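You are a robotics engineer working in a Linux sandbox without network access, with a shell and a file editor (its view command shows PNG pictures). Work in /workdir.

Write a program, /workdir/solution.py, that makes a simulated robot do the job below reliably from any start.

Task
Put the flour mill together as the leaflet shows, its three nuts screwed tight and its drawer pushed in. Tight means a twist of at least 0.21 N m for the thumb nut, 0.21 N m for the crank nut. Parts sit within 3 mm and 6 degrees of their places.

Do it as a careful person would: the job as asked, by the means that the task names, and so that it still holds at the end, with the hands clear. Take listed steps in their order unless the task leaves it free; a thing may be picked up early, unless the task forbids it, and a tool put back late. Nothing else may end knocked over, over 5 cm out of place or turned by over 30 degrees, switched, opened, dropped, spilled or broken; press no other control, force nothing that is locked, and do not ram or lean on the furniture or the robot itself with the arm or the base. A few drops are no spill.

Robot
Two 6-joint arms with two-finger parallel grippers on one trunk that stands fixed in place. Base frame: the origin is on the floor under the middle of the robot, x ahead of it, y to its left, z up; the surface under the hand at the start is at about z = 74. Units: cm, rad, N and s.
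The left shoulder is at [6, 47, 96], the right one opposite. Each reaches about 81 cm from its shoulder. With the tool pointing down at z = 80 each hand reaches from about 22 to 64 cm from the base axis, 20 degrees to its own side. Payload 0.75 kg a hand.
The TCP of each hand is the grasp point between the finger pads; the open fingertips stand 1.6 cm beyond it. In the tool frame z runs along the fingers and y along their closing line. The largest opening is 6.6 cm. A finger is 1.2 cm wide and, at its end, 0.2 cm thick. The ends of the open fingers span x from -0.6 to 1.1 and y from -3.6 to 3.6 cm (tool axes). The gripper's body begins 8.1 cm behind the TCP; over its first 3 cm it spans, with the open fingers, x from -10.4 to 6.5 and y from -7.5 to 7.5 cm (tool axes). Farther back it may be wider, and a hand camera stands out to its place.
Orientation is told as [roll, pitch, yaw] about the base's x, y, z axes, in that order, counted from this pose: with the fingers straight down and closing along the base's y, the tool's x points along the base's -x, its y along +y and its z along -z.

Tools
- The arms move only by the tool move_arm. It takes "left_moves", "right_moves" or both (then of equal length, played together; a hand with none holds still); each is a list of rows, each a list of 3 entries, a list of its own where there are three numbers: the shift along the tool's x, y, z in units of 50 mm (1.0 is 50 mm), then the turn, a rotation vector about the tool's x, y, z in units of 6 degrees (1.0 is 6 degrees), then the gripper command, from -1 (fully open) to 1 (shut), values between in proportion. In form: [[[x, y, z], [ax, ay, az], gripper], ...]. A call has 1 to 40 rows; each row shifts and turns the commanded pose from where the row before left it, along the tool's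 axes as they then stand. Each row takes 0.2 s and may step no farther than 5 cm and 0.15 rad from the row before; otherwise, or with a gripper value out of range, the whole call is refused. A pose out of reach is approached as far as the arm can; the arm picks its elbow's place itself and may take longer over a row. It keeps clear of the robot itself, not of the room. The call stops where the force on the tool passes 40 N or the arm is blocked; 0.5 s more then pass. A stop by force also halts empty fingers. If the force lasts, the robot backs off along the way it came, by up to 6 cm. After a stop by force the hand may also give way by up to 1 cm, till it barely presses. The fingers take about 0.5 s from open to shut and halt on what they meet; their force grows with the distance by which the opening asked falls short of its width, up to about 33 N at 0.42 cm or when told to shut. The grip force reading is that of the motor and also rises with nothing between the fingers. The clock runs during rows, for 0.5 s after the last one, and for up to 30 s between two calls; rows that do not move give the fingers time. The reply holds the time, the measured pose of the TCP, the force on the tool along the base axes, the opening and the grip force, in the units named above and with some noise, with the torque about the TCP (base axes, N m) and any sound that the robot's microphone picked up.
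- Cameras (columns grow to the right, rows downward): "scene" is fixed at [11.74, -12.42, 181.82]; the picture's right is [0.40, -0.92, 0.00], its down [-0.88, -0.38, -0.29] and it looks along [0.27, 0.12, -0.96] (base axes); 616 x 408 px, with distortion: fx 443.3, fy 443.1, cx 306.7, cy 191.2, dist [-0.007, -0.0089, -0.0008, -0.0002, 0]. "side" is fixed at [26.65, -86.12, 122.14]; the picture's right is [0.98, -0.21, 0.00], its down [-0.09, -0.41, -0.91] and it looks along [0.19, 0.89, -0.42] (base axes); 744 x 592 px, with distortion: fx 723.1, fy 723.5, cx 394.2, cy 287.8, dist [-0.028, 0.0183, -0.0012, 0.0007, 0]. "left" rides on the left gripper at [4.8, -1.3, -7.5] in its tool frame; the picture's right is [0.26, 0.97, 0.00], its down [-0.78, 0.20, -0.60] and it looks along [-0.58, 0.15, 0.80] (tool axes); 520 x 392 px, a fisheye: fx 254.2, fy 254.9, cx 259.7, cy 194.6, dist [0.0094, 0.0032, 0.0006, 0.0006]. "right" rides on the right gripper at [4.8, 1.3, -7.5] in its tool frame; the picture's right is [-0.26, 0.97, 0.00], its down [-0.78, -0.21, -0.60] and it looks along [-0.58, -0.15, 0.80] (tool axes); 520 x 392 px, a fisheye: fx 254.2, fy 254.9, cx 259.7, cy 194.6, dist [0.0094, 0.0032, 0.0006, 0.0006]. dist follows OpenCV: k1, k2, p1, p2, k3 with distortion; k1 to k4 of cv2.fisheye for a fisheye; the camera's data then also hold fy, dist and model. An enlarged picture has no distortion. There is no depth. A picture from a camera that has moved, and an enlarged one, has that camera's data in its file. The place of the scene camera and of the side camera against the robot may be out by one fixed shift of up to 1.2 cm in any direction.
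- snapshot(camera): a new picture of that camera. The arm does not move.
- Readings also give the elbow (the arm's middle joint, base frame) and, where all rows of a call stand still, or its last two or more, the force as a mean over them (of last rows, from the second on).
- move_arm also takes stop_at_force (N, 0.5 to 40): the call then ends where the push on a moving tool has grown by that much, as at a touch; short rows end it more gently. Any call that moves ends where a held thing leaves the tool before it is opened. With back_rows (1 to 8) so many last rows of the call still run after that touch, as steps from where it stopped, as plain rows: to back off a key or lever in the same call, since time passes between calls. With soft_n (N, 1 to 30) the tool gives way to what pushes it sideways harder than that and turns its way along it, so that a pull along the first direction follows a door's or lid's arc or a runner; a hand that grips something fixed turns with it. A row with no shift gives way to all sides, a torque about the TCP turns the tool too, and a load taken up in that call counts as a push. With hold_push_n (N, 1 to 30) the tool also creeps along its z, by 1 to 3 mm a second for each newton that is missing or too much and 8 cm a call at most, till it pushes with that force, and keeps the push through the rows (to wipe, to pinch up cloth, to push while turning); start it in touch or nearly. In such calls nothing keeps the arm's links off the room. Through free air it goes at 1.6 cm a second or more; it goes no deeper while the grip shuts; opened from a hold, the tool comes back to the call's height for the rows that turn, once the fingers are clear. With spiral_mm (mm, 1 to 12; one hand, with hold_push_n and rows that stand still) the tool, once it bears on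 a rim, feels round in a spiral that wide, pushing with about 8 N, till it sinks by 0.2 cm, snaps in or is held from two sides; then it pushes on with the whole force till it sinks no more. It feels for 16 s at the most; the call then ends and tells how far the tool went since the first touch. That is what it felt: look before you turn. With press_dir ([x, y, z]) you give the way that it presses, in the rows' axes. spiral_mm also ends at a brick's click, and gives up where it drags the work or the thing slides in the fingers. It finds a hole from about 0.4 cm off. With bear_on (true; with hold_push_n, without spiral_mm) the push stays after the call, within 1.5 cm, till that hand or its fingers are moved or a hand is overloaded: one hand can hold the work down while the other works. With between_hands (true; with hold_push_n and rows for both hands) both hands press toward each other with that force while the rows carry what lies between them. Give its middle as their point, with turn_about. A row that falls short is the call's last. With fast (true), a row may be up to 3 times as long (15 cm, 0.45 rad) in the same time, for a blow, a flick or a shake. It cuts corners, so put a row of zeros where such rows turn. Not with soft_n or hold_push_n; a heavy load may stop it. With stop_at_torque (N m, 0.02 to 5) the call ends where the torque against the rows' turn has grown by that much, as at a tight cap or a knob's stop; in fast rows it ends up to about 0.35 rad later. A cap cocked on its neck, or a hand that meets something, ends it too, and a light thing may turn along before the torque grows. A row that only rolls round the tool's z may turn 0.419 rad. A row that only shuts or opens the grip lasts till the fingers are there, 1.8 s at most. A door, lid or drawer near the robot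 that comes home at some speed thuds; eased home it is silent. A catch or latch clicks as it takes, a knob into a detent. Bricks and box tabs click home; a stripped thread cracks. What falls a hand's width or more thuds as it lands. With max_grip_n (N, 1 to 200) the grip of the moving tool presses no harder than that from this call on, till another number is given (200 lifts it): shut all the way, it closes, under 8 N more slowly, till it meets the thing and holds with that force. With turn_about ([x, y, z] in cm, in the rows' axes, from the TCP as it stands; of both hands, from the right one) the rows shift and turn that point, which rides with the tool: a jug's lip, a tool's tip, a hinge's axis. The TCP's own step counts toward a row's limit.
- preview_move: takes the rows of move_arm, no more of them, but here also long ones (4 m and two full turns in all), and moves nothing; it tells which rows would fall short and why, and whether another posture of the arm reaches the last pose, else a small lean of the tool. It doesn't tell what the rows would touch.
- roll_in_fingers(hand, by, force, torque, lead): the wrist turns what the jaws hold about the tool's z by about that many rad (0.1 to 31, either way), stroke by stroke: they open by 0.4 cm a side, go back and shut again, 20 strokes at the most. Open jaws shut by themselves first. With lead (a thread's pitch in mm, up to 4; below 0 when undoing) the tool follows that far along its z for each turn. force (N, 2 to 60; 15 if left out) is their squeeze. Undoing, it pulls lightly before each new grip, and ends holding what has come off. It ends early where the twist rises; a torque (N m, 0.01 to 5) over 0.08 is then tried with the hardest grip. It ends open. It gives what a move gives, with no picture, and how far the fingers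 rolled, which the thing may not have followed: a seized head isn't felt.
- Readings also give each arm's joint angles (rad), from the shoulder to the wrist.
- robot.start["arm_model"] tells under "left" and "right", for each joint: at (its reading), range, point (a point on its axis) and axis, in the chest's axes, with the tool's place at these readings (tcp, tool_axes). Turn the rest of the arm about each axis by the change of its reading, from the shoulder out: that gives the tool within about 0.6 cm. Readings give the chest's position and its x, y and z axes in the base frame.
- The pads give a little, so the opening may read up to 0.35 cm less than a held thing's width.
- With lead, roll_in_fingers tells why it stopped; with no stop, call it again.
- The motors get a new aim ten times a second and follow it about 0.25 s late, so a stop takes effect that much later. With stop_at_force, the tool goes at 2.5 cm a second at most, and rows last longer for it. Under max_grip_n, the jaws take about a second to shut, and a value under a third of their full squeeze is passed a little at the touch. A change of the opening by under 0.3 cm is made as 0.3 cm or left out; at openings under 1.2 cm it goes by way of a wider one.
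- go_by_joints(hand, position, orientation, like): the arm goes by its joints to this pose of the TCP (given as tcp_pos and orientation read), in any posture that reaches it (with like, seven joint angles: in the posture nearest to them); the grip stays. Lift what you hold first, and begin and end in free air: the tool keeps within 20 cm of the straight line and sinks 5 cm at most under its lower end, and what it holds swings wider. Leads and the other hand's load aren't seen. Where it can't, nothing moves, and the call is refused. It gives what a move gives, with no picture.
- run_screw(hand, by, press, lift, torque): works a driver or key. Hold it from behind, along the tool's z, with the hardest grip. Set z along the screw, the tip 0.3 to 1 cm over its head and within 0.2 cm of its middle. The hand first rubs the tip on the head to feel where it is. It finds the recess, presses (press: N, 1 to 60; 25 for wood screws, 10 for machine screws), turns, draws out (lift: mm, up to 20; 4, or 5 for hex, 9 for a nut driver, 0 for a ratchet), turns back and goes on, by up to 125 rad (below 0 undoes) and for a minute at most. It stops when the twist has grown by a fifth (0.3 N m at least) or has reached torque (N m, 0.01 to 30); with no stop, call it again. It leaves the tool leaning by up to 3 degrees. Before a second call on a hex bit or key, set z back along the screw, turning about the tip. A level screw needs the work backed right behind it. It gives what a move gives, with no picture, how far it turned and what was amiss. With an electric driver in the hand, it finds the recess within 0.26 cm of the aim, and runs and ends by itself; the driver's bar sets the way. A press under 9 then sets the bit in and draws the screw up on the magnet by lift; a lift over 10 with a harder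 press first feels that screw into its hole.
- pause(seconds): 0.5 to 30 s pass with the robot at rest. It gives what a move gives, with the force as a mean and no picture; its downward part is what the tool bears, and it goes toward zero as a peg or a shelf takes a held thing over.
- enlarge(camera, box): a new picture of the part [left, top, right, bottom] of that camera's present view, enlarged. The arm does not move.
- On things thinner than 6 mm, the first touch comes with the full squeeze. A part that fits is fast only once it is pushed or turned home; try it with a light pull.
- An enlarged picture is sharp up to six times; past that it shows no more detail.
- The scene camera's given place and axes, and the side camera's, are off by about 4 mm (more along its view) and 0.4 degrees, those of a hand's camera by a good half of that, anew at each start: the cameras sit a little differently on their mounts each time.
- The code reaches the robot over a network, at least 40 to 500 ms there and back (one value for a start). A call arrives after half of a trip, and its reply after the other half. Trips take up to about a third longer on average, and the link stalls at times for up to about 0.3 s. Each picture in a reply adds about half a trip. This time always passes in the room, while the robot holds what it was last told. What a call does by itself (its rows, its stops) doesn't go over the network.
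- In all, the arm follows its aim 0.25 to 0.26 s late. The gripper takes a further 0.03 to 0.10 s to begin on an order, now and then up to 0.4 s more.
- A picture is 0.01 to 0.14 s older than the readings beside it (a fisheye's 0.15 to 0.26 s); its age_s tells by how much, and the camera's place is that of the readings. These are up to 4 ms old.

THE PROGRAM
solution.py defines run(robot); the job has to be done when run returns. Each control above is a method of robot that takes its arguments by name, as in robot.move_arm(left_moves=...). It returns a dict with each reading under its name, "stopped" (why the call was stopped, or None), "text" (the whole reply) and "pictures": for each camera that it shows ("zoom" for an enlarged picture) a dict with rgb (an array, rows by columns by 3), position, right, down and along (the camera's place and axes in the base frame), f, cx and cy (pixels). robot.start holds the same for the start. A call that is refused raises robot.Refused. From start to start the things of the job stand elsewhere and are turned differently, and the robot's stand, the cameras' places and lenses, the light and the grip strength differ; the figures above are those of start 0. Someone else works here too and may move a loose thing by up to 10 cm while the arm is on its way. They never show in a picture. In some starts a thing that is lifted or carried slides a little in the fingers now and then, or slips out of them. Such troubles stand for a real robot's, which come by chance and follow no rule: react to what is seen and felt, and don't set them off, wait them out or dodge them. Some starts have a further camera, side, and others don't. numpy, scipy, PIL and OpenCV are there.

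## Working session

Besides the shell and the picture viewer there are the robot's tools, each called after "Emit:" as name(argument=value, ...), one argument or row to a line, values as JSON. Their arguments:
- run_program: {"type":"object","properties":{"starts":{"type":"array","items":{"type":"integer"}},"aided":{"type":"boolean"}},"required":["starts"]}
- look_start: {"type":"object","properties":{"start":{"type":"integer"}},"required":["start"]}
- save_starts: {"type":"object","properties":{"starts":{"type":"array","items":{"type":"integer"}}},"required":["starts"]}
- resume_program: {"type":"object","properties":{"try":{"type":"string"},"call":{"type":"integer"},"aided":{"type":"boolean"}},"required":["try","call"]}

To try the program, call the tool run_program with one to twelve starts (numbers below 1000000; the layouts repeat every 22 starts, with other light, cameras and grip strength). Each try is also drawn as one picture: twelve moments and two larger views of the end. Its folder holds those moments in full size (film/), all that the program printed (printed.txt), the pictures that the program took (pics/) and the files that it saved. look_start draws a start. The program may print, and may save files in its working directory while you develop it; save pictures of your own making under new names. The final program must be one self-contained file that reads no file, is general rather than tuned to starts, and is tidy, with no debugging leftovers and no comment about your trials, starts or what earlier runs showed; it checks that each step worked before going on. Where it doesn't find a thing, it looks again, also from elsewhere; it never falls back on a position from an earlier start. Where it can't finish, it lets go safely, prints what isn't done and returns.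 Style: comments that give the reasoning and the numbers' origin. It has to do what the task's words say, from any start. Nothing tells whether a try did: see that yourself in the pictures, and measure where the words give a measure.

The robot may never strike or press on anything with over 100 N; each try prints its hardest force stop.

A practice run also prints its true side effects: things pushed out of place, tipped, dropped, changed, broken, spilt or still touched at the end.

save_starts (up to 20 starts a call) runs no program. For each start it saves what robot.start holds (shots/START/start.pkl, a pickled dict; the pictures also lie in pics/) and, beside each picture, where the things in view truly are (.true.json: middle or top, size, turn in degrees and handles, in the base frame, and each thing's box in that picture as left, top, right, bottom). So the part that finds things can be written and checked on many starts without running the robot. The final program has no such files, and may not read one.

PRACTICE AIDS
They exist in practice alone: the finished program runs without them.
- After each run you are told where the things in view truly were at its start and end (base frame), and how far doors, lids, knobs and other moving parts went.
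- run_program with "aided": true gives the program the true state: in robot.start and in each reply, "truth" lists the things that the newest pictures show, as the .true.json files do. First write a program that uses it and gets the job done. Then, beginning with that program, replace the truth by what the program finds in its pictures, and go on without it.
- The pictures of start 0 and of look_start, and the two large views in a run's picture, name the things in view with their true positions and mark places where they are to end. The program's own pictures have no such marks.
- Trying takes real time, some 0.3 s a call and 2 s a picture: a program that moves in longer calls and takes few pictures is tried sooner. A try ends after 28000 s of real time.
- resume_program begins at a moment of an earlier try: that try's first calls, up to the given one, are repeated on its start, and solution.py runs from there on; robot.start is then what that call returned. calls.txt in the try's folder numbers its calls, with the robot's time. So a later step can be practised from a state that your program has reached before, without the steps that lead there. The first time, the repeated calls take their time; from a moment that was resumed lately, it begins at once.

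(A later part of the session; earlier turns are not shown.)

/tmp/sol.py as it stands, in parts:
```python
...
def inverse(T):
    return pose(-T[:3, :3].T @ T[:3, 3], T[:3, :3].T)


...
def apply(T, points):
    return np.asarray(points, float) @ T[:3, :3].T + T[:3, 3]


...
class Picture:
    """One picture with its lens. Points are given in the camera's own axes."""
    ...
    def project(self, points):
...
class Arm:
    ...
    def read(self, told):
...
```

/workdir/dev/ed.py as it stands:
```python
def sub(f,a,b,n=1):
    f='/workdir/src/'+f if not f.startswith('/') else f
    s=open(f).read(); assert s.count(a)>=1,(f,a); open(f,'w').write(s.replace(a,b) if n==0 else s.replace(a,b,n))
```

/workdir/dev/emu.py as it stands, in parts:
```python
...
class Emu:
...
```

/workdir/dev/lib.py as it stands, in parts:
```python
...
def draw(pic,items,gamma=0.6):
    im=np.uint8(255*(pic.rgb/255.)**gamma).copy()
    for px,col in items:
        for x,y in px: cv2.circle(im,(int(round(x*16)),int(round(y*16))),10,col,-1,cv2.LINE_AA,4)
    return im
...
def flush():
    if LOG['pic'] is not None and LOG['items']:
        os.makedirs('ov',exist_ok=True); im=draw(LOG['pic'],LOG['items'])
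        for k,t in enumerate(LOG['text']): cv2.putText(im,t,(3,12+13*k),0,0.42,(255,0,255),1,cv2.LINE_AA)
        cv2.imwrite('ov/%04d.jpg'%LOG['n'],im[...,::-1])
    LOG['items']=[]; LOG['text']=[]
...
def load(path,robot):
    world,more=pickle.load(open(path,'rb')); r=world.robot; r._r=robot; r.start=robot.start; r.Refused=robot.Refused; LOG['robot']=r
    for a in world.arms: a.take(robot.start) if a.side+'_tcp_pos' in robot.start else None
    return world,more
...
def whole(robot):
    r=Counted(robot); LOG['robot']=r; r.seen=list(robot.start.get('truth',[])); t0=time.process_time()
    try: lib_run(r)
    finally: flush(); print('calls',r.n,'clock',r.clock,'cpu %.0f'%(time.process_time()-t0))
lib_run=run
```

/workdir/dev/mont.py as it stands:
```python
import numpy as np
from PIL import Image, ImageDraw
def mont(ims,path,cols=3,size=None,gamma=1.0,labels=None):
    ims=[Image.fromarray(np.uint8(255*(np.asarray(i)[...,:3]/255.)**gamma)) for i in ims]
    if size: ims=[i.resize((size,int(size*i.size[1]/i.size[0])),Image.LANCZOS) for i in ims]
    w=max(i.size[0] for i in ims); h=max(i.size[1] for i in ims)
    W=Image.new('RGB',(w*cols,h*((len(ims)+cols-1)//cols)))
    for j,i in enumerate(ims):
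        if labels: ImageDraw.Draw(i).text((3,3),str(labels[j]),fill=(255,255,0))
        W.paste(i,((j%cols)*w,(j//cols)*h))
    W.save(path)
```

```bash
cd /workdir; python3 - <<'EOF'
import sys; sys.path.insert(0,'dev')
from ed import sub
f='/workdir/dev/lib.py'
sub(f,'''    try: lib_run(r)
    finally: flush(); print('calls',r.n,'clock',r.clock,'cpu %.0f'%(time.process_time()-t0))''','''    logged(r,lambda:lib_run(r))
def logged(r,f):
    import traceback
    out=sys.stdout; sys.stdout=open('log.txt','w',buffering=1); t0=time.process_time()
    try: f()
    except BaseException: traceback.print_exc(file=sys.stdout)
    flush(); print('calls',r.n,'clock',r.clock,'cpu %.0f'%(time.process_time()-t0)); sys.stdout.close(); sys.stdout=out
    print(*[l[:150] for l in open('log.txt').read().splitlines() if not l.startswith('   fit')][-2:],sep='\\n')''')
EOF
for s in 44 45 47 50 51 52 53 57; do echo "== $s"; grep -E '^!!|base move|aside|take' runs/049_start$s/printed.txt | cut -c1-110 | awk '!s[$1$2$3$4$5$6]++' | head -24; done; grep -n -A12 '##### first spacer' runs/049_start44/printed.txt | head -40 | cut -c1-120
```

```text
== 44
  take bushing left (0, 35) -1.04 150 90
  take spindle left (30, 42) -0.56 90 90
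  take burr left (30, 42) -1.62 90 0
  take housing left (90, 48) -2.17 0 0
  take spacer left (0, 50) -2.47 165 75
!! the base is not where it was call 215 clock 423.9
  take spacer right (0, 42) -0.84 330 90
== 45
  take bushing left (0, 35) -1.0 0 90
  take spindle left (45, 42) -0.69 90 90
  take burr left (45, 35) -1.15 180 0
!! no hand can get at the housing call 166 clock 281.9
== 47
  take bushing left (0, 35) -1.01 0 90
  take spindle left (45, 42) -0.63 90 90
  take burr left (45, 35) -1.07 180 0
  aside housing [28. -6.] 90
  take housing left (135, 42) -0.54 0 0
  take housing left (90, 42) -1.75 180 0
!! the housing is not where it was call 190 clock 317.3
  take housing left (90, 42) -1.74 180 0
== 50
  take bushing left (0, 42) -1.87 150 75
!! the bushing is not where it was call 62 clock 131.1
  take bushing left (0, 35) -2.3 30 75
  take spindle left (30, 42) -0.77 90 0
  take burr right (45, 42) -1.76 90 0
  take housing right (90, 42) -1.92 180 0
!! the right arm was stopped: stopped in row 5 (right hand): the held thing left the tool; the commanded pose 
  take housing right (90, 42) -1.89 180 0
  aside spacer [37.  3.] 0
  take spacer left (0, 42) -0.66 165 225
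  take spacer right (0, 42) -0.81 120 90
!! the base is not where it was call 321 clock 490.3
== 51
base move 68.6 44.9 5.6 [42.29  4.61] 166 ['thumb nut'] left
  aside thumb nut [31. 15.] 0
  take thumb nut right (0, 35) -0.54 45 45
base move 68.6 45.2 5.6 [43.    0.42] -149 ['hopper'] left
!! no hand can get at the hopper call 71 clock 171.2
base move 68.5 45.1 5.6 [42.87  0.42] -149 ['hopper'] left
base move 68.6 45.2 5.6 [42.81  0.47] -149 ['hopper'] left
base move 68.6 45.2 5.6 [42.79  0.5 ] -149 ['hopper'] left
base move 68.6 35.7 5.6 [42.65  6.14] 151 [] left
  take bushing left (0, 35) -1.02 150 90
  take spindle left (60, 42) -0.59 90 0
  take burr left (75, 35) -1.19 90 0
  take housing left (90, 42) -2.11 180 0
!! the fingers missed the housing call 273 clock 504.1
  take housing left (90, 42) -2.16 0 0
  take housing left (90, 42) -2.15 0 0
== 52
  take bushing left (0, 35) -1.04 0 90
  take spindle left (45, 42) -0.56 270 0
  take burr left (45, 42) -1.17 90 0
  take housing right (90, 42) -2.05 0 0
  take spacer left (0, 50) -1.75 180 75
  take spacer left (0, 42) -0.88 330 0
  take hopper right (-90, 0) -0.37 345 105
  take bridge left (0, 35) -0.61 180 0
  take bushing left (0, 35) -0.65 315 15
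  take thumb nut left (0, 35) -0.28 270 15
  take thumb nut right (0, 35) -0.38 330 165
  take crank right (0, 36) -0.86 0 90
  take crank nut left (22.5, 35) -0.37 270 15
  take drawer right (90, 35) -1.73 0 0
== 53
  take bushing left (0, 35) -1.8 150 75
  take spindle left (30, 42) -0.67 90 0
  take burr left (30, 42) -2.48 90 0
  take housing right (90, 42) -3.8 180 0
  take spacer left (0, 50) -3.84 180 60
!! the base is not where it was call 224 clock 358.7
== 57
  take bushing left (0, 35) -1.01 150 90
  take spindle left (45, 42) -0.55 270 0
  take burr left (45, 42) -1.71 180 0
  take housing right (90, 42) -3.2 180 0
  take spacer left (0, 50) -2.51 195 75
  take spacer left (0, 42) -0.87 195 90
  take hopper right (-90, 0) -0.36 345 90
  take bridge left (0, 35) -0.9 180 0
  take bushing left (0, 35) -0.65 195 30
  take thumb nut left (0, 35) -0.41 60 15
  take thumb nut left (0, 42) -1.07 255 15
!! the right arm was stopped: stopped in row 5 (right hand): the held thing left the tool; the commanded pose 
221:##### first spacer clock 384.8 cpu 116
222-== saved 195 first_spacer clock 384.8
223-  take spacer left (0, 50) -2.47 165 75
224-   fit 199 board     le f 254 sup 0.73 odd 1.4 n  128 d [ 0.8 -0.1  0.9  0.1 -0.1 -0.1] 0.07s
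225-   fit 199 bridge    le f 254 sup 0.62 odd 0.5 n  195 d [ 0.2 -0.1  0.   0.   0.   0. ] 0.03s
226-   fit 199 spacer    le f 254 sup 0.47 odd 1.9 n  158 d [-1.3  0.8  0.2 -0.1 -0.1 -0.2] 0.03s
227-   fit 199 spacer    le f 254 sup 0.50 odd 1.1 n   88 d [ 0.5 -0.4  0.4 -0.   0.  -0.6] 0.03s
228-   fit 199 bushing   le f 254 sup 0.53 odd 0.5 n  121 d [ 0.1 -0.  -0.   0.   0.  -0. ] 0.02s
229-   fit 200 spacer    le f 592 sup 0.55 odd 2.5 n  205 d [-1.   0.2  0.3  0.  -0.   0.3] 0.04s
230-   fit 203 spacer    le f 509 sup 0.58 odd 3.1 n  223 d [ 0.1 -0.1  0.5 -0.1 -0.3  8.7] 0.11s
231-   fit 209 spacer    le f 453 sup 0.49 odd 2.6 n  210 d [-1.9  0.5  1.   1.  -3.8  0.2] 0.11s
232-first spacer: a pose is out of the left arm's reach; trying again
233-   fit 212 spacer    le f 254 sup 0.49 odd 1.2 n  201 d [ 0.2 -0.  -0.   0.  -0.2  0. ] 0.05s
```

```bash
cd /workdir; for s in 44 45 47 50 51 52 53 57; do d=runs/049_start$s; echo $s $(stat -c %y $(ls -tr $d/ov/* | head -1) | cut -c12-19) $(stat -c %y $(ls -t $d/ov/* | head -1) | cut -c12-19) $(stat -c %y $d/film.png | cut -c12-19) pics $(ls $d/pics/*.png | wc -l) $(tail -1 $d/printed.txt); done; d=runs/049_start52; for f in $d/state/*; do echo $(stat -c %y $f | cut -c12-19) $(basename $f); done; grep '#####' $d/printed.txt; head -5 $d/calls.txt; awk '{print $2,$3}' $d/calls.txt | awk '{print $2}' | sort | uniq -c | sort -rn | head; nproc; uptime
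```

```text
44 11:16:46 11:48:55 00:00:00 pics 129 calls 339 clock 652.4 cpu 186
45 11:17:42 11:31:24 00:00:00 pics 54 calls 167 clock 318.3 cpu 150
47 11:17:37 11:40:28 00:00:00 pics 150 calls 301 clock 476.5 cpu 176
50 11:17:40 11:51:40 00:00:00 pics 206 calls 447 clock 672.5 cpu 224
51 11:17:32 11:42:29 00:00:00 pics 94 calls 349 clock 593.9 cpu 171
52 11:16:46 13:20:46 00:00:00 pics 226 calls 1236 clock 2133.5 cpu 209
53 11:16:33 11:47:03 00:00:00 pics 165 calls 363 clock 571.0 cpu 193
57 11:16:45 12:45:04 00:00:00 pics 165 calls 874 clock 1520.7 cpu 185
11:22:44 0045_lower_bushing.pkl
11:25:19 0078_spindle.pkl
11:27:57 0107_cone_burr.pkl
11:31:12 0157_burr_housing.pkl
11:34:35 0198_first_spacer.pkl
11:37:51 0242_second_spacer.pkl
11:40:45 0280_hopper.pkl
11:43:41 0325_bridge.pkl
11:46:56 0365_upper_bushing.pkl
11:50:20 0407_first_thumb_nut.pkl
12:12:35 0570_second_thumb_nut.pkl
12:37:35 0769_crank.pkl
12:40:14 0808_crank_nut.pkl
13:18:01 1186_drawer.pkl
##### lower bushing clock 117.5 cpu 74
##### spindle clock 173.9 cpu 81
##### cone burr clock 226.9 cpu 91
##### burr housing clock 289.2 cpu 96
##### first spacer clock 357.1 cpu 101
##### second spacer clock 425.1 cpu 109
##### hopper clock 481.0 cpu 115
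##### bridge clock 545.8 cpu 122
##### upper bushing clock 611.0 cpu 127
##### first thumb nut clock 668.1 cpu 133
##### second thumb nut clock 992.3 cpu 146
##### crank clock 1364.7 cpu 162
##### crank nut clock 1420.3 cpu 167
##### drawer clock 2054.4 cpu 203
1 0.9 s go_by_joints
2 4.2 s move_arm
3 5.2 s move_arm
4 6.5 s pause
5 6.7 s enlarge
   1236 s
2
 13:23:34 up  8:45,  0 users,  load average: 0.09, 0.07, 0.01
```

```bash
cd /workdir; for d in runs/04[0-7]_start0; do a=$(ls -tr $d/ov/* 2>/dev/null| head -1); b=$(ls -t $d/ov/* 2>/dev/null| head -1); [ -n "$a" ] && { na=$((10#$(basename $a .jpg))); nb=$((10#$(basename $b .jpg))); echo $d $(stat -c %y $a | cut -c12-19) $na $(stat -c %y $b | cut -c12-19) $nb real $(( $(stat -c %Y $b) - $(stat -c %Y $a) )) sim $(awk -v a=$na -v b=$nb '$1==a{x=$2} $1==b{y=$2} END{print x, y}' $d/calls.txt); }; done; d=runs/049_start52; python3 - <<'EOF'
import glob,os
d='/workdir/runs/049_start52'
clock={int(l.split()[0]):float(l.split()[1]) for l in open(d+'/calls.txt') if l.split()[0].isdigit()}
fs=sorted(glob.glob(d+'/ov/*.jpg')); p=None
for f in fs[::7]:
    n=int(os.path.basename(f)[:4]); t=os.path.getmtime(f)
    if p: print(n,'real %.0f sim %.0f calls %d ratio %.1f'%(t-p[1],clock[n]-clock[p[0]],n-p[0],(t-p[1])/(clock[n]-clock[p[0]])))
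    p=n,t
EOF
```

```text
runs/040_start0 08:32:15 716 08:34:06 769 real 111 sim 953.7 1015.1
runs/041_start0 08:36:12 716 08:38:17 769 real 125 sim 953.7 1016.0
runs/042_start0 08:52:02 752 08:54:55 839 real 173 sim 1000.4 1120.1
runs/043_start0 08:57:43 784 09:11:49 1065 real 846 sim 1055.2 1461.8
runs/044_start0 09:18:16 845 09:20:49 899 real 153 sim 1137.9 1215.1
runs/045_start0 09:23:26 845 09:27:27 935 real 241 sim 1138.0 1268.7
runs/046_start0 09:30:10 845 09:58:48 1207 real 1718 sim 1137.4 1723.7
runs/047_start0 10:21:50 1129 10:27:12 1197 real 322 sim 1625.3 1703.9
21 real 191 sim 43 calls 16 ratio 4.4
28 real 101 sim 43 calls 7 ratio 2.4
35 real 32 sim 4 calls 7 ratio 7.3
64 real 146 sim 61 calls 29 ratio 2.4
92 real 150 sim 43 calls 28 ratio 3.5
115 real 109 sim 38 calls 23 ratio 2.9
163 real 181 sim 70 calls 48 ratio 2.6
198 real 157 sim 48 calls 35 ratio 3.3
222 real 196 sim 43 calls 24 ratio 4.5
260 real 103 sim 56 calls 38 ratio 1.8
300 real 166 sim 61 calls 40 ratio 2.7
335 real 141 sim 48 calls 35 ratio 2.9
369 real 156 sim 54 calls 34 ratio 2.9
397 real 182 sim 32 calls 28 ratio 5.7
425 real 91 sim 46 calls 28 ratio 2.0
473 real 455 sim 93 calls 48 ratio 4.9
541 real 663 sim 156 calls 68 ratio 4.3
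587 real 216 sim 75 calls 46 ratio 2.9
617 real 209 sim 46 calls 30 ratio 4.5
705 real 764 sim 188 calls 88 ratio 4.1
773 real 461 sim 119 calls 68 ratio 3.9
799 real 134 sim 33 calls 26 ratio 4.1
828 real 96 sim 48 calls 29 ratio 2.0
898 real 322 sim 98 calls 70 ratio 3.3
950 real 153 sim 84 calls 52 ratio 1.8
978 real 64 sim 44 calls 28 ratio 1.5
1015 real 120 sim 50 calls 37 ratio 2.4
1085 real 731 sim 141 calls 70 ratio 5.2
1158 real 622 sim 132 calls 73 ratio 4.7
1194 real 203 sim 63 calls 36 ratio 3.2
1225 real 88 sim 41 calls 31 ratio 2.1
```

```bash
cd /workdir; for s in 52 57; do echo == $s; grep -E 'stroke|swing|#####.*(nut|crank)|^!!' runs/049_start$s/printed.txt | sed -e 's/   stroke //' -e 's/ gap//' -e 's/ twist//' -e 's/ h / /' | cut -c1-90 | tr '\n' '|' | fold -w 4000; echo; done
```

```text
== 52
##### first thumb nut clock 668.1 cpu 133|   swing left [ 97.5   63.75  30.    -3.75 -37.5 ] idle [ 0.07 -0.01  0.07  0.1 ]|0 0.62 2.67 -0.01|1 0.58 2.52 0.02|2 0.53 2.52 0.03|3 0.49 2.52 0.00|4 0.44 2.52 0.02|5 0.41 2.52 0.03|6 0.37 2.52 -0.03|7 0.33 2.52 -0.03|8 0.29 2.52 -0.02|9 0.25 2.52 0.00|10 0.21 2.52 0.02|11 0.17 2.52 -0.01|12 0.13 2.52 -0.01|13 0.11 2.52 0.01|13 0.10 2.52 0.08|13 0.09 2.52 0.06|13 0.09 2.52 0.06|14 0.08 2.52 0.01|14 0.07 2.52 0.07|14 0.06 2.52 0.05|14 0.05 2.52 -0.04|15 0.04 2.52 -0.02|15 0.03 2.52 0.04|15 0.02 2.52 0.02|15 0.01 2.52 -0.02|16 0.01 2.52 0.18|16 0.00 2.61 0.34|16 0.00 2.52 0.02|16 0.00 2.49 -0.04|17 0.00 2.70 0.31|##### second thumb nut clock 992.3 cpu 146|   swing right [202.5  170.62 138.75 106.87  75.  ] idle [ 0.06 -0.02  0.02  0.04]|0 0.57 2.55 0.07|1 0.54 2.52 0.06|2 0.50 2.52 0.03|3 0.47 2.55 0.08|4 0.42 2.52 0.01|5 0.38 2.52 0.06|6 0.34 2.52 0.06|7 0.31 2.52 0.02|8 0.28 2.52 0.06|9 0.24 2.55 0.02|10 0.16 2.55 0.03|11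 0.16 2.52 0.01|11 0.16 2.52 0.10|11 0.15 2.52 0.05|11 0.14 2.52 0.01|12 0.14 2.55 0.02|12 0.13 2.55 0.08|12 0.12 2.52 0.03|12 0.12 2.52 0.03|13 0.11 2.55 -0.04|13 0.10 2.55 0.07|13 0.09 2.55 0.03|13 0.08 2.52 0.11|14 0.07 2.55 0.00|14 0.06 2.55 0.03|14 0.05 2.55 0.04|14 0.04 2.52 0.06|15 0.04 2.52 0.00|15 0.03 2.52 0.05|15 0.02 2.52 0.05|15 0.01 2.52 0.07|16 0.00 2.55 0.14|16 0.00 2.64 0.31|16 0.00 2.46 0.34|16 0.00 1.83 0.07|17 -0.03 2.55 0.21|##### crank clock 1364.7 cpu 162|##### crank nut clock 1420.3 cpu 167|   swing left [ 67.5  32.5  -2.5 -37.5] idle [0.03 0.05 0.08]|0 0.64 2.73 0.06|1 0.61 2.78 0.03|2 0.54 2.75 0.04|3 0.51 2.73 0.05|4 0.48 2.73 0.06|5 0.45 2.73 0.04|6 0.42 2.75 0.04|7 0.39 2.75 0.00|8 0.33 2.73 0.01|9 0.30 2.75 0.06|10 0.29 2.75 0.02|11 0.26 2.75 0.03|12 0.21 2.75 0.04|13 0.18 2.73 0.02|14 0.17 2.75 0.02|15 0.14 2.73 0.03|16 0.11 2.75 0.07|16 0.10 2.75 -0.01|16 0.09 2.75 0.03|17 0.09 2.73 0.06|17 0.08 2.73 0.03|17 0.07 2.73 0.05|18 0.06 2.75 0.08|18 0.05 2.75 0.03|18 0.04 2.73 0.06|19 0.06 2.75 0.06|19 0.05 2.75 0.10|19 0.04 2.75 0.10|20 0.03 2.75 0.08|20 0.02 2.75 0.14|20 0.01 2.75 0.19|21 -0.00 2.75 0.21|21 -0.00 2.75 0.19|21 -0.00 2.73 0.33|22 -0.02 2.70 0.32|
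== 57
##### first thumb nut clock 656.4 cpu 148|   swing left [105.    73.12  41.25   9.37 -22.5 ] idle [ 0.09 -0.01  0.09  0.09]|0 0.59 2.52 0.02|1 0.56 2.52 0.02|2 0.51 2.52 -0.01|3 0.48 2.52 0.05|4 0.43 2.52 0.01|5 0.40 2.53 0.03|6 0.36 2.53 0.03|7 0.32 2.51 0.06|8 0.28 2.53 0.04|9 0.24 2.53 0.05|10 0.20 2.53 0.01|11 0.17 2.52 0.02|12 0.15 2.52 -0.04|12 0.14 2.52 0.06|12 0.13 2.52 -0.01|12 0.12 2.52 0.04|13 0.12 2.51 0.05|13 0.11 2.51 -0.01|13 0.10 2.51 -0.02|13 0.09 2.51 0.04|14 0.08 2.53 0.05|14 0.07 2.52 0.03|14 0.06 2.52 0.01|14 0.05 2.52 0.05|15 0.04 2.53 0.01|15 0.03 2.52 0.02|15 0.02 2.52 0.00|15 0.01 2.52 0.12|16 0.00 2.59 0.34|16 0.00 2.44 0.35|##### second thumb nut clock 953.3 cpu 160|   swing right [202.5  170.62 138.75 106.87  75.  ] idle [ 0.14 -0.01  0.07  0.16]|0 0.53 2.51 -0.07|1 0.49 2.51 -0.05|2 0.42 2.51 -0.07|3 0.38 2.51 -0.04|4 0.34 2.51 -0.02|5 0.31 2.51 -0.09|6 0.27 2.51 -0.06|7 0.24 2.52 -0.04|8 0.20 2.52 0.02|9 0.16 2.51 -0.06|10 0.15 2.51 -0.04|10 0.14 2.51 0.03|10 0.13 2.51 0.00|10 0.12 2.51 -0.03|11 0.11 2.51 0.00|11 0.11 2.51 0.08|11 0.10 2.52 0.01|11 0.09 2.51 -0.02|12 0.08 2.51 -0.02|12 0.07 2.51 0.09|12 0.06 2.51 0.01|12 0.05 2.51 -0.04|13 0.04 2.51 -0.02|13 0.03 2.51 0.04|13 0.02 2.52 0.05|13 0.01 2.51 -0.05|14 0.00 2.51 -0.03|14 0.00 2.51 0.08|14 0.00 2.51 0.03|14 0.00 2.51 0.01|15 -0.03 2.51 -0.05|15 -0.03 2.51 0.10|15 -0.03 2.51 -0.03|15 -0.03 2.52 0.04|16 -0.07 2.53 0.35|16 -0.07 2.50 0.22|16 -0.07 2.02 -0.02|!! the right arm was stopped: stopped in row 5 (right hand): the held thing left the tool;|   swing right [202.5  168.75 135.   101.25  67.5 ] idle [0.07 0.01 0.06 0.08]|0 -0.08 2.52 0.33|0 -0.08 2.44 0.22|0 -0.08 1.90 0.01|!! the right arm was stopped: stopped in row 4 (right hand): the held thing left the tool;|   swing right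 [202.5  170.62 138.75 106.87  75.  ] idle [0.09 0.02 0.06 0.06]|0 -0.08 2.52 0.17|0 -0.08 2.45 0.13|0 -0.08 2.02 -0.06|!! the right arm was stopped: stopped in row 5 (right hand): the held thing left the tool;|   swing right [210.   176.25 142.5  108.75  75.  ] idle [ 0.06 -0.03  0.04  0.12]|0 -0.08 2.52 0.09|0 -0.08 2.51 0.18|0 -0.08 2.20 0.09|!! the right arm was stopped: stopped in row 5 (right hand): the held thing left the tool;|   swing right [210.   176.25 142.5  108.75  75.  ] idle [0.09 0.03 0.06 0.07]|0 -0.08 2.54 -0.08|0 -0.08 2.54 0.05|0 -0.08 2.21 0.08|!! the right arm was stopped: stopped in row 5 (right hand): the held thing left the tool;|   swing right [217.5  183.75 150.   116.25  82.5 ] idle [0.07 0.03 0.07 0.1 ]|0 -0.06 2.50 0.08|0 -0.06 2.14 -0.12|!! the right arm was stopped: stopped in row 5 (right hand): the held thing left the tool;|
```

```bash
cd /workdir; grep -h redness runs/049_start*/printed.txt; echo; grep -v '   fit' runs/049_start50/printed.txt | grep -B3 -A7 '^!!' | head -42 | cut -c1-170; echo; sed -n '232,256p' runs/049_start44/printed.txt | cut -c1-110; grep -A8 -B3 'fingers missed the housing call 273' runs/049_start51/printed.txt | cut -c1-110
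```

```text
    redness 0.42 -0.01754386 0.0
    redness 0.43 -0.05917367 -0.013678065
    redness 0.44 0.0245408 0.04521028
    redness 0.38 0.009434802 0.35100037
    redness 0.45 0.11004785 0.062134504
    redness 0.45 0.12750751 0.059783548
    redness 0.44 0.12529069 0.05977289
    redness 0.44 0.12132044 0.06729738
    redness 0.44 0.12736133 0.058727287
    redness 0.52 0.0 0.40967366
    redness 0.38 0.047631048 0.37946123
    redness 0.4 -0.0042735045 0.34829473
    redness 0.41 -0.05 -0.056796566

##### lower bushing clock 110.5 cpu 70
== saved 52 lower_bushing clock 110.5
  take bushing left (0, 42) -1.87 150 75
!! the bushing is not where it was call 62 clock 131.1
      truth: bushing [36.2, 24.7, 76.9] yaw -86.0 tilt 0
lower bushing: the bushing is not where it was; trying again
    guess bushing [40.5  12.79 76.02] 95 score 0.021 merit 0.15 colour 0.24 n 268
    guess bushing [36.09 25.53 76.  ] 0 score 0.320 merit 0.70 colour 0.48 n 268
  take bushing left (0, 35) -2.3 30 75
  gate 1.05
      sink 2.10 -> 1.80 push 0 [0.07 0.01 1.8 ] [-0.02  0.22  0.21] [-6.4, 12.8, 0.8]
--
##### burr housing clock 300.5 cpu 99
== saved 201 burr_housing clock 300.5
  take housing right (90, 42) -1.92 180 0
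!! the right arm was stopped: stopped in row 5 (right hand): the held thing left the tool; the commanded pose is now the measured one call 214 clock 319.6
burr housing: the right arm was stopped: stopped in row 5 (right hand): the held thing left the tool; the commanded pose is now the measured one; trying again
    guess housing [ 35.03 -14.95  74.  ] 82 score 0.257 merit 0.74 colour 0.68 n 694
  take housing right (90, 42) -1.89 180 0
  gate 12.2
      sink 13.29 -> 12.95 push 0 [-0.01  0.03 12.96] [ 0.03  0.04 -0.04] [0.5, 0.3, -0.9]
      over [-0.1   0.03 12.58] [-0.17 -0.07  0.16]
      sink 12.58 -> 12.28 push 0 [ 0.   -0.04 12.16] [-0.29 -0.06  0.07] [0.5, 1.4, -0.2]
--
      sink 0.32 -> 0.02 push 0 [ 0.09 -0.02 -0.04] [-0.62 -0.32  0.17] [-7.6, 5.9, 3.7]
      sink -0.04 -> -0.34 push 0 [ 0.1   0.24 -0.03] [-0.54 -0.49  0.47] [-7.6, 7.1, 5.3]
  take spacer right (0, 42) -0.81 120 90
!! the base is not where it was call 321 clock 490.3
      truth: spacer [47.2, -12.1, 99.6] yaw 75.0 tilt 1
first spacer: the base is not where it was; trying again
    guess base [47.08 -6.41 74.  ] 92 score 0.260 merit 0.64 colour 0.47 n 779
    guess base [46.59 -6.33 74.  ] 76 score 0.166 merit 0.63 colour 0.50 n 783
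!! the base is not where it was call 343 clock 523.5
      truth: spacer [46.4, -11.7, 99.8] yaw 74.0 tilt 1
first spacer: the base is not where it was; trying again
    guess base [47.08 -6.41 74.  ] 92 score 0.234 merit 0.65 colour 0.47 n 778
    guess base [47.08 -6.41 74.  ] 76 score 0.149 merit 0.64 colour 0.50 n 779
!! the base is not where it was call 365 clock 556.0
first spacer: the base is not where it was; trying again
    guess base [47.08 -6.41 74.  ] 92 score 0.253 merit 0.64 colour 0.48 n 782
    guess base [46.59 -6.33 74.  ] 76 score 0.160 merit 0.63 colour 0.50 n 784
!! the base is not where it was call 387 clock 589.0

first spacer: a pose is out of the left arm's reach; trying again
   fit 212 spacer    le f 254 sup 0.49 odd 1.2 n  201 d [ 0.2 -0.  -0.   0.  -0.2  0. ] 0.05s
   fit 212 spacer    le f 254 sup 0.57 odd 1.2 n  199 d [-2.5 -0.3 -0.8 -0.4  3.9  0.4] 0.08s
!! the base is not where it was call 215 clock 423.9
      truth: spacer [46.9, -7.6, 99.8] yaw 166.0 tilt 1
first spacer: the base is not where it was; trying again
   fit 218 spacer    le f 254 sup 0.48 odd 1.9 n  176 d [ 0.9  0.3  0.   0.2 -0.4  1.2] 0.04s
   fit 218 spacer    le f 254 sup 0.55 odd 1.7 n  172 d [ 5.3  0.4  0.  -0.9  0.9  0.4] 0.09s
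   fit 221 board     sc f1382 sup 0.46 odd 1.9 n  516 d [-0.1  0.  -0.4 -0.   0.  -0. ] 0.07s
   fit 221 board     sc f1382 sup 0.58 odd 0.9 n  516 d [ 2.7  0.1 -0.  -0.  -0.   0. ] 0.09s
   fit 222 leaflet   sc f 860 sup 0.80 odd 2.4 n  727 d [ 0.1 -0.4  0.3 -0.1 -0.  -0. ] 0.08s
   fit 223 drawer    sc f2527 sup 0.64 odd 1.1 n 1115 d [-0.1 -0.1 -0.4  0.  -0.   0. ] 0.09s
   fit 224 crank     sc f2537 sup 0.46 odd 3.7 n  487 d [ 1.8  2.2  0.1  0.  -0.1 -0.3] 0.11s
   fit 224 crank     sc f2537 sup 0.61 odd 0.9 n  487 d [ 1.6  1.9 -0.1 -0.  -0.1  0.7] 0.07s
   fit 225 hopper    sc f2534 sup 0.73 odd 1.0 n  872 d [ 0.1 -0.  -0.1  0.  -0.   0. ] 0.10s
   fit 226 bridge    sc f2540 sup 0.70 odd 0.8 n  556 d [ 0.  -0.   0.1  0.   0.  -0. ] 0.06s
   fit 227 crank nut sc f2544 sup 0.81 odd 0.4 n  101 d [-0.   0.  -0.1 -0.   0.  -0.1] 0.04s
   fit 228 spacer    sc f2537 sup 0.60 odd 3.9 n  181 d [ 2.2 -0.6 -0.1 -0.   0.   0.6] 0.09s
   fit 229 bushing   sc f2540 sup 0.66 odd 0.3 n  270 d [-0.  0.  0.  0.  0. -0.] 0.05s
   fit 230 thumb nut sc f2544 sup 0.61 odd 0.5 n  256 d [-0. -0. -0.  0. -0. -0.] 0.05s
   fit 231 thumb nut sc f2540 sup 0.56 odd 0.3 n  257 d [ 0. -0.  0.  0. -0.  0.] 0.05s
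   fit 233 mill      sc f1820 sup 0.65 odd 2.2 n  761 d [ 5.6 -6.7 -3.8 -0.5 -0.1 -0.4] 0.10s
    guess base [45.89 -1.72 74.  ] 88 score 0.194 merit 0.65 colour 0.67 n 761
   fit 236 mill      le f 254 sup 0.62 odd 0.6 n   28 d [-0.3  0.5  0.4  0.   0.  -0. ] 0.10s
   fit 237 spacer    le f 463 sup 0.62 odd 1.7 n  195 d [-0.1  0.3  0.2  0.2 -0.5 -4.2] 0.12s
   fit 262 thumb nut le f 254 sup 0.42 odd 0.7 n   61 d [-0.1  0.4 -0.1 -0.   0.  -0.5] 0.02s
   fit 263 housing   le f 357 sup 0.72 odd 1.3 n  666 d [-0.1  0.2 -0.   0.1 -0.   0.1] 0.07s
   fit 266 housing   le f 397 sup 0.73 odd 2.6 n  659 d [0.2 0.7 0.2 0.1 0.  0.1] 0.08s
!! the fingers missed the housing call 273 clock 504.1
burr housing: the fingers missed the housing; trying again
  take housing left (90, 42) -2.16 0 0
   fit 277 mill      le f 254 sup 0.57 odd 0.5 n  207 d [-0.1  0.1  0.1 -0.   0.  -0. ] 0.09s
   fit 277 housing   le f 254 sup 0.77 odd 1.6 n  550 d [-0.1 -0.2 -0.3 -0.   0.  -0. ] 0.06s
   fit 277 drawer    le f 254 sup 0.58 odd 0.7 n  139 d [-0.4  0.1 -0.1 -0.  -0.  -0. ] 0.03s
   fit 277 crank     le f 254 sup 0.54 odd 1.5 n  105 d [ 0.1  0.2  0.5  0.1  0.  -0. ] 0.02s
   fit 277 hopper    le f 254 sup 0.66 odd 1.4 n  366 d [ 0.  -0.  -0.3 -0.   0.   0. ] 0.05s
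   fit 277 thumb nut le f 254 sup 0.51 odd 0.6 n   97 d [-0.1  0.1  0.1  0.   0.   0. ] 0.03s
```

```bash
cd /workdir; cat dev/ovm.py; ls runs/049_start51/pics | grep png | sed -n '20,32p' | tr '\n' ' '; ls runs/049_start44/pics | grep png | sed -n '56,66p' | tr '\n' ' '; ls runs/049_start50/ov | sed -n '20,70p' | tr '\n' ' '
```

```text
import sys,glob; sys.path.insert(0,'/workdir/dev')
from mont import *
run=sys.argv[1]; ids=sys.argv[2:]
fs=sorted(glob.glob(f'/workdir/runs/{run}/ov/*.jpg'))
num=lambda f:int(f[-8:-4])
if len(ids)==1 and '-' in ids[0]:
    a,b=map(int,ids[0].split('-')); fs=[f for f in fs if a<=num(f)<=b]
else: fs=[min(fs,key=lambda f:abs(num(f)-int(i))) for i in ids]
cols=2 if len(fs)<=4 else 3 if len(fs)<=9 else 4 if len(fs)<=16 else 5
def sq(f):
    im=Image.open(f); s=(1400//cols)/max(im.size); return im.resize((int(im.size[0]*s),int(im.size[1]*s)),Image.LANCZOS)
mont([sq(f) for f in fs[:25]],'/workdir/pics/m.png',cols)
036_zoom.png 037_zoom.png 038_zoom.png 039_zoom.png 040_zoom.png 041_zoom.png 042_zoom.png 043_zoom.png 049_left.png 056_right.png 061_right.png 062_zoom.png 066_zoom.png 188_zoom.png 192_left.png 198_left.png 202_left.png 203_left.png 206_left.png 226_zoom.png 231_left.png 232_zoom.png 235_zoom.png 242_zoom.png 0033.jpg 0034.jpg 0035.jpg 0036.jpg 0037.jpg 0038.jpg 0039.jpg 0040.jpg 0041.jpg 0042.jpg 0046.jpg 0052.jpg 0058.jpg 0059.jpg 0062.jpg 0065.jpg 0066.jpg 0067.jpg 0068.jpg 0069.jpg 0070.jpg 0071.jpg 0072.jpg 0073.jpg 0074.jpg 0075.jpg 0076.jpg 0077.jpg 0078.jpg 0079.jpg 0080.jpg 0082.jpg 0083.jpg 0087.jpg 0088.jpg 0091.jpg 0097.jpg 0100.jpg 0101.jpg 0105.jpg 0114.jpg 0118.jpg 0119.jpg 0122.jpg 0128.jpg 0131.jpg 0132.jpg 0136.jpg 0146.jpg 0152.jpg 0153.jpg 
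```

```bash
cd /workdir; for s in 44 45 51 53; do ls runs/049_start$s/pics | grep -E '^0[2-5]._(left|right).png' | head -3 | tr '\n' ' '; echo; done; python3 - <<'EOF'
import glob,cv2,numpy as np
rows=[]
for s in (44,45,51):
    fs=sorted(f for f in glob.glob(f'/workdir/runs/049_start{s}/pics/*.png') if ('left' in f or 'right' in f) and not f.endswith(('000_left.png','000_right.png')))[:2]
    rows.append(np.hstack([cv2.resize(cv2.imread(f),(520,392)) for f in fs]))
cv2.imwrite('pics/m.png',np.vstack(rows))
EOF
```

```text
050_left.png 059_right.png 
049_left.png 057_right.png 
049_left.png 056_right.png 
049_left.png 057_right.png 
```

View /workdir/pics/m.png

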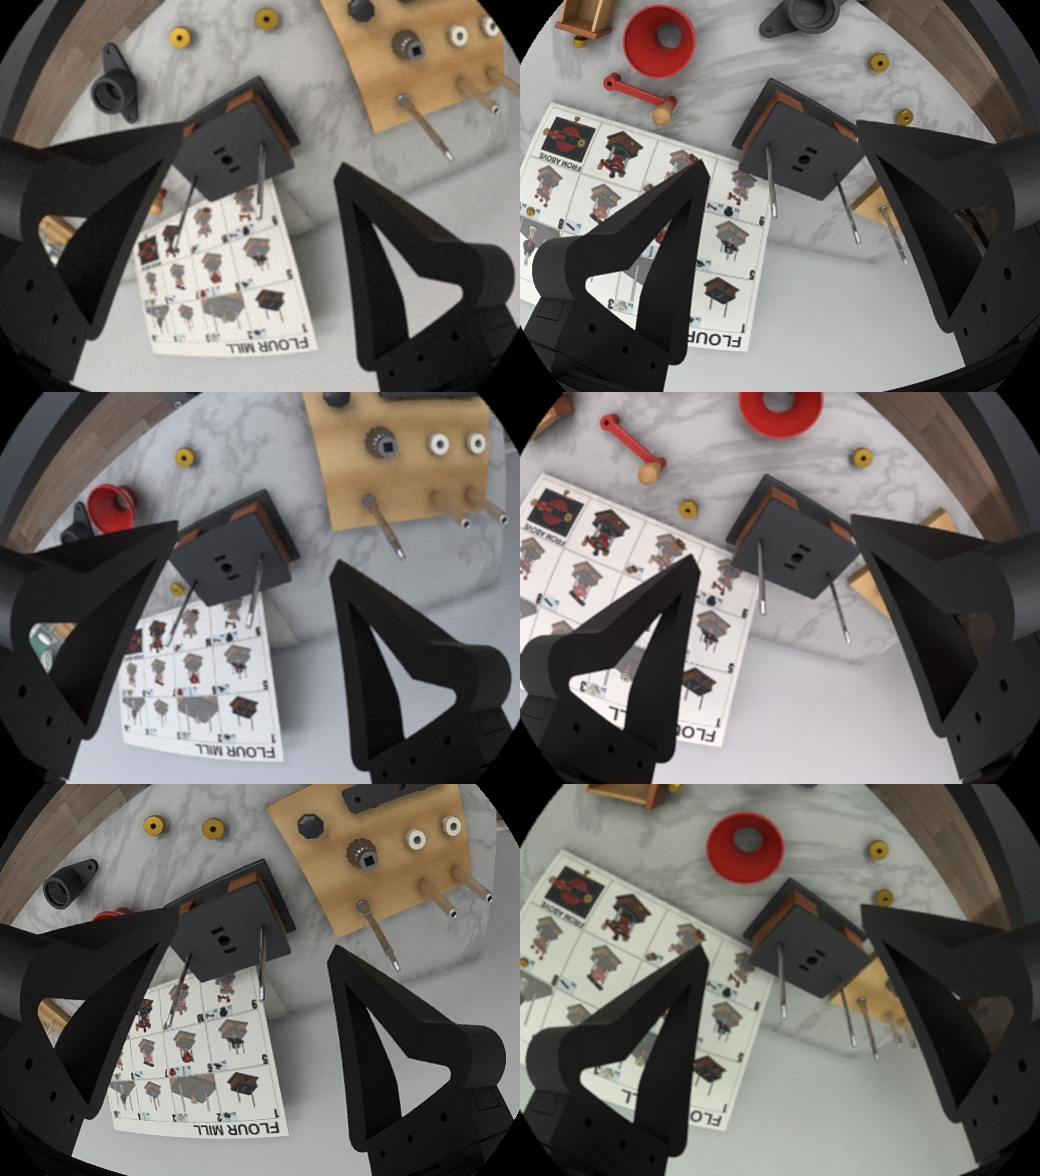

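```bash
cd /workdir; sed -n 1,40p src/40_shapes.py; python3 - <<'EOF'
import glob,cv2,numpy as np
def pic(s,n):
    fs=glob.glob(f'/workdir/runs/049_start{s}/ov/*.jpg'); f=min(fs,key=lambda f:abs(int(f[-8:-4])-n)); return cv2.resize(cv2.imread(f),(460,346))
def raw(s,n):
    fs=glob.glob(f'/workdir/runs/049_start{s}/pics/*.png'); f=min(fs,key=lambda f:abs(int(f.split('/')[-1][:3])-n)); print(f); return cv2.resize(cv2.imread(f),(460,346))
cv2.imwrite('pics/m.png',np.vstack([np.hstack([raw(44,231),raw(44,232),pic(44,236)]),np.hstack([pic(47,299),pic(47,300),pic(51,266)])]))
EOF
```

```text
# ---------------------------------------------------------------------------
# Shapes. The sizes (cm) were measured in enlarged pictures of the kit and of
# the hand. A part's origin is on its axis, at its foot.
# ---------------------------------------------------------------------------

STUD_X, STUD_TOP, PLATE_TOP = 5.6, 19.0, 6.8
CRANK_ARM, CRANK_FOOT = 9.55, 18.45


def base_mesh():
    """The studs stand on the x axis; the drawer's opening faces -y."""
    mesh = Mesh().prism(rectangle(17, 12.4, 0.4), 0, 1.2, bevel=0.12, creases=False)
    mesh.prism(rectangle(15, 11.2, 0.4), 5.8, PLATE_TOP)
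    mesh.prism(rectangle(6.1, 0.8, y=4.8), 1.2, 5.8, edges=False)
    for side in (-1, 1):
        mesh.prism(rectangle(3.96, 10.4, x=side * 5.02), 1.2, 5.8)
        mesh.lathe([(0.3, PLATE_TOP), (0.3, STUD_TOP - 0.2), (0.17, STUD_TOP), (0, STUD_TOP)],
                   side * STUD_X, n=20, creases=False)
        mesh.mark(rectangle(1.75, 0.6, y=side * 1.78), PLATE_TOP)
    return mesh.mark(circle(0.83), PLATE_TOP)


def bushing_mesh():
    return Mesh().lathe([(0.53, 0), (0.745, 0), (0.8, 0.055), (0.8, 1.05), (1.3, 1.05), (1.3, 1.82),
                         (1.22, 1.9), (0.61, 1.9), (0.53, 1.82), (0.53, 0)])


def spindle_mesh():
    mesh = Mesh().lathe([(0, 0), (0.4, 0), (0.5, 0.1), (0.5, 1.8), (1.0, 1.8), (1.0, 2.37), (0, 2.37)], n=24)
    mesh.prism(rectangle(1.1, 1.1), 2.37, 4.8)
    mesh.lathe([(0.495, 4.8), (0.495, 12.6), (0, 12.6)], n=24)
    mesh.prism(rectangle(0.62, 0.62), 12.6, 14.37)
    return mesh.lathe([(0.29, 14.37), (0.29, 15.3), (0.17, 15.5), (0, 15.5)], n=20, creases=False)


def burr_mesh():
    """The cone's flutes are smoothed over."""
    mesh = Mesh().lathe([(0.7, 0), (1.97, 0), (2.08, 0.4), (1.48, 1.93), (1.2, 2.15)], creases=False)
    return mesh.lathe([(1.21, 2.15), (1.2, 2.15), (1.2, 3.2), (0.7, 3.2)]).mark(rectangle(1.165, 1.165), 3.2)

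/workdir/runs/049_start44/pics/231_left.png
/workdir/runs/049_start44/pics/232_zoom.png
```

View /workdir/pics/m.png

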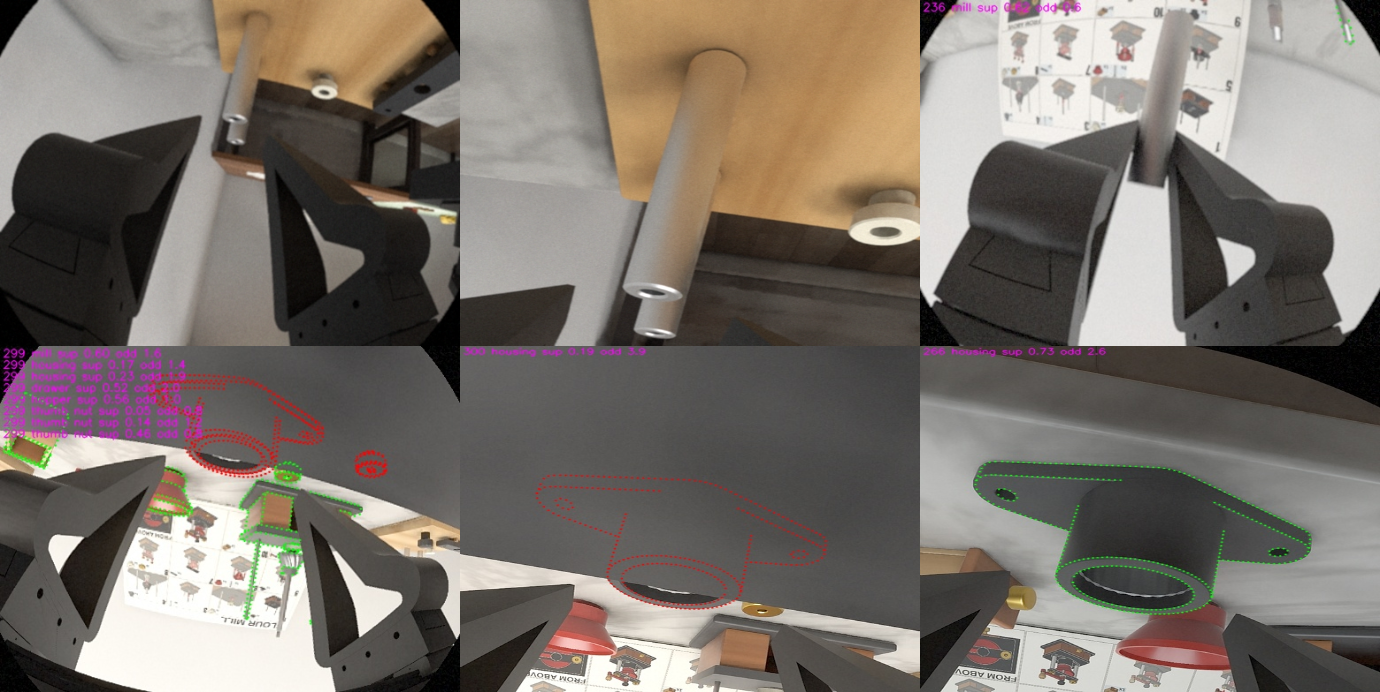

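```bash
cd /workdir; export OMP_NUM_THREADS=1; cat > /tmp/t5.py <<'EOF'
import sys; sys.path.insert(0,'/workdir/dev')
from emu import *
ims=[]
for s,cam in ((1,'scene'),(7,'scene'),(3,'scene'),(0,'side'),(3,'side'),(7,'side')):
    r=Emu(s); p=Picture(r.shots[cam]); items=[]
    for z,col in ((83,(0,255,0)),(74,(255,0,0))):
        for x in (15,20,25):
            pts=np.array([(x,y,z) for y in np.arange(-70,70,1.5)]); seen=apply(inverse(p.told),pts); items.append((p.project(seen[seen[:,2]>1]),col))
    ims.append(cv2.resize(draw(p,items,0.6)[...,::-1],(616,408) if cam=='scene' else (616,490)))
cv2.imwrite('pics/m.png',np.vstack([np.hstack(ims[:2]),np.hstack([ims[2],ims[2]*0]),np.hstack(ims[3:5])]))
EOF
python3 /tmp/t5.py; python3 -c "
import pickle
for s in (0,1,3,7):
    st=pickle.load(open(f'shots/{s}/start.pkl','rb')); print(s,st['chest position'] if 'chest position' in st else [k for k in st], st['arm_model']['left'] if s==0 else '')
" | cut -c1-900
```

```text
0 [0.01, -0.01, 96.0] {'at': [0.47752, -0.07959, 0.00017, 1.54252, -0.00175, 1.69245, 0.4763], 'range': [[-3.05433, 3.05433], [-1.81514, 1.22173], [0.0, 0.0], [0.03491, 3.10669], [-3.05433, 3.05433], [-1.8326, 2.19911], [-3.05433, 3.05433]], 'point': [[6.0, 47.0, -4.8], [6.0, 47.0, 0.0], [6.0, 47.0, 0.0], [9.15, 45.37, 30.38], [26.81, 36.23, 32.53], [35.64, 31.66, 33.61], [35.52, 31.74, 23.13]], 'axis': [[0.0, 0.0, -1.0], [0.4596, 0.8881, 0.0], [0.0, 0.0, 0.0], [0.4596, 0.8881, 0.0], [-0.883, 0.4569, -0.1076], [0.4595, 0.8882, 0.0017], [0.0115, -0.0079, 0.9999]], 'slides': [False, False, False, False, False, False, False], 'tcp': [35.42, 31.82, 13.63], 'tool_axes': [[-0.9999, 0.0003, 0.0108], [0.0004, 1.0, 0.0079], [-0.0108, 0.0079, -0.9999]]}
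1 [-0.01, 0.0, 95.99] 
3 [0.0, -0.02, 95.99] 
7 [-0.0, -0.01, 96.01] 
```

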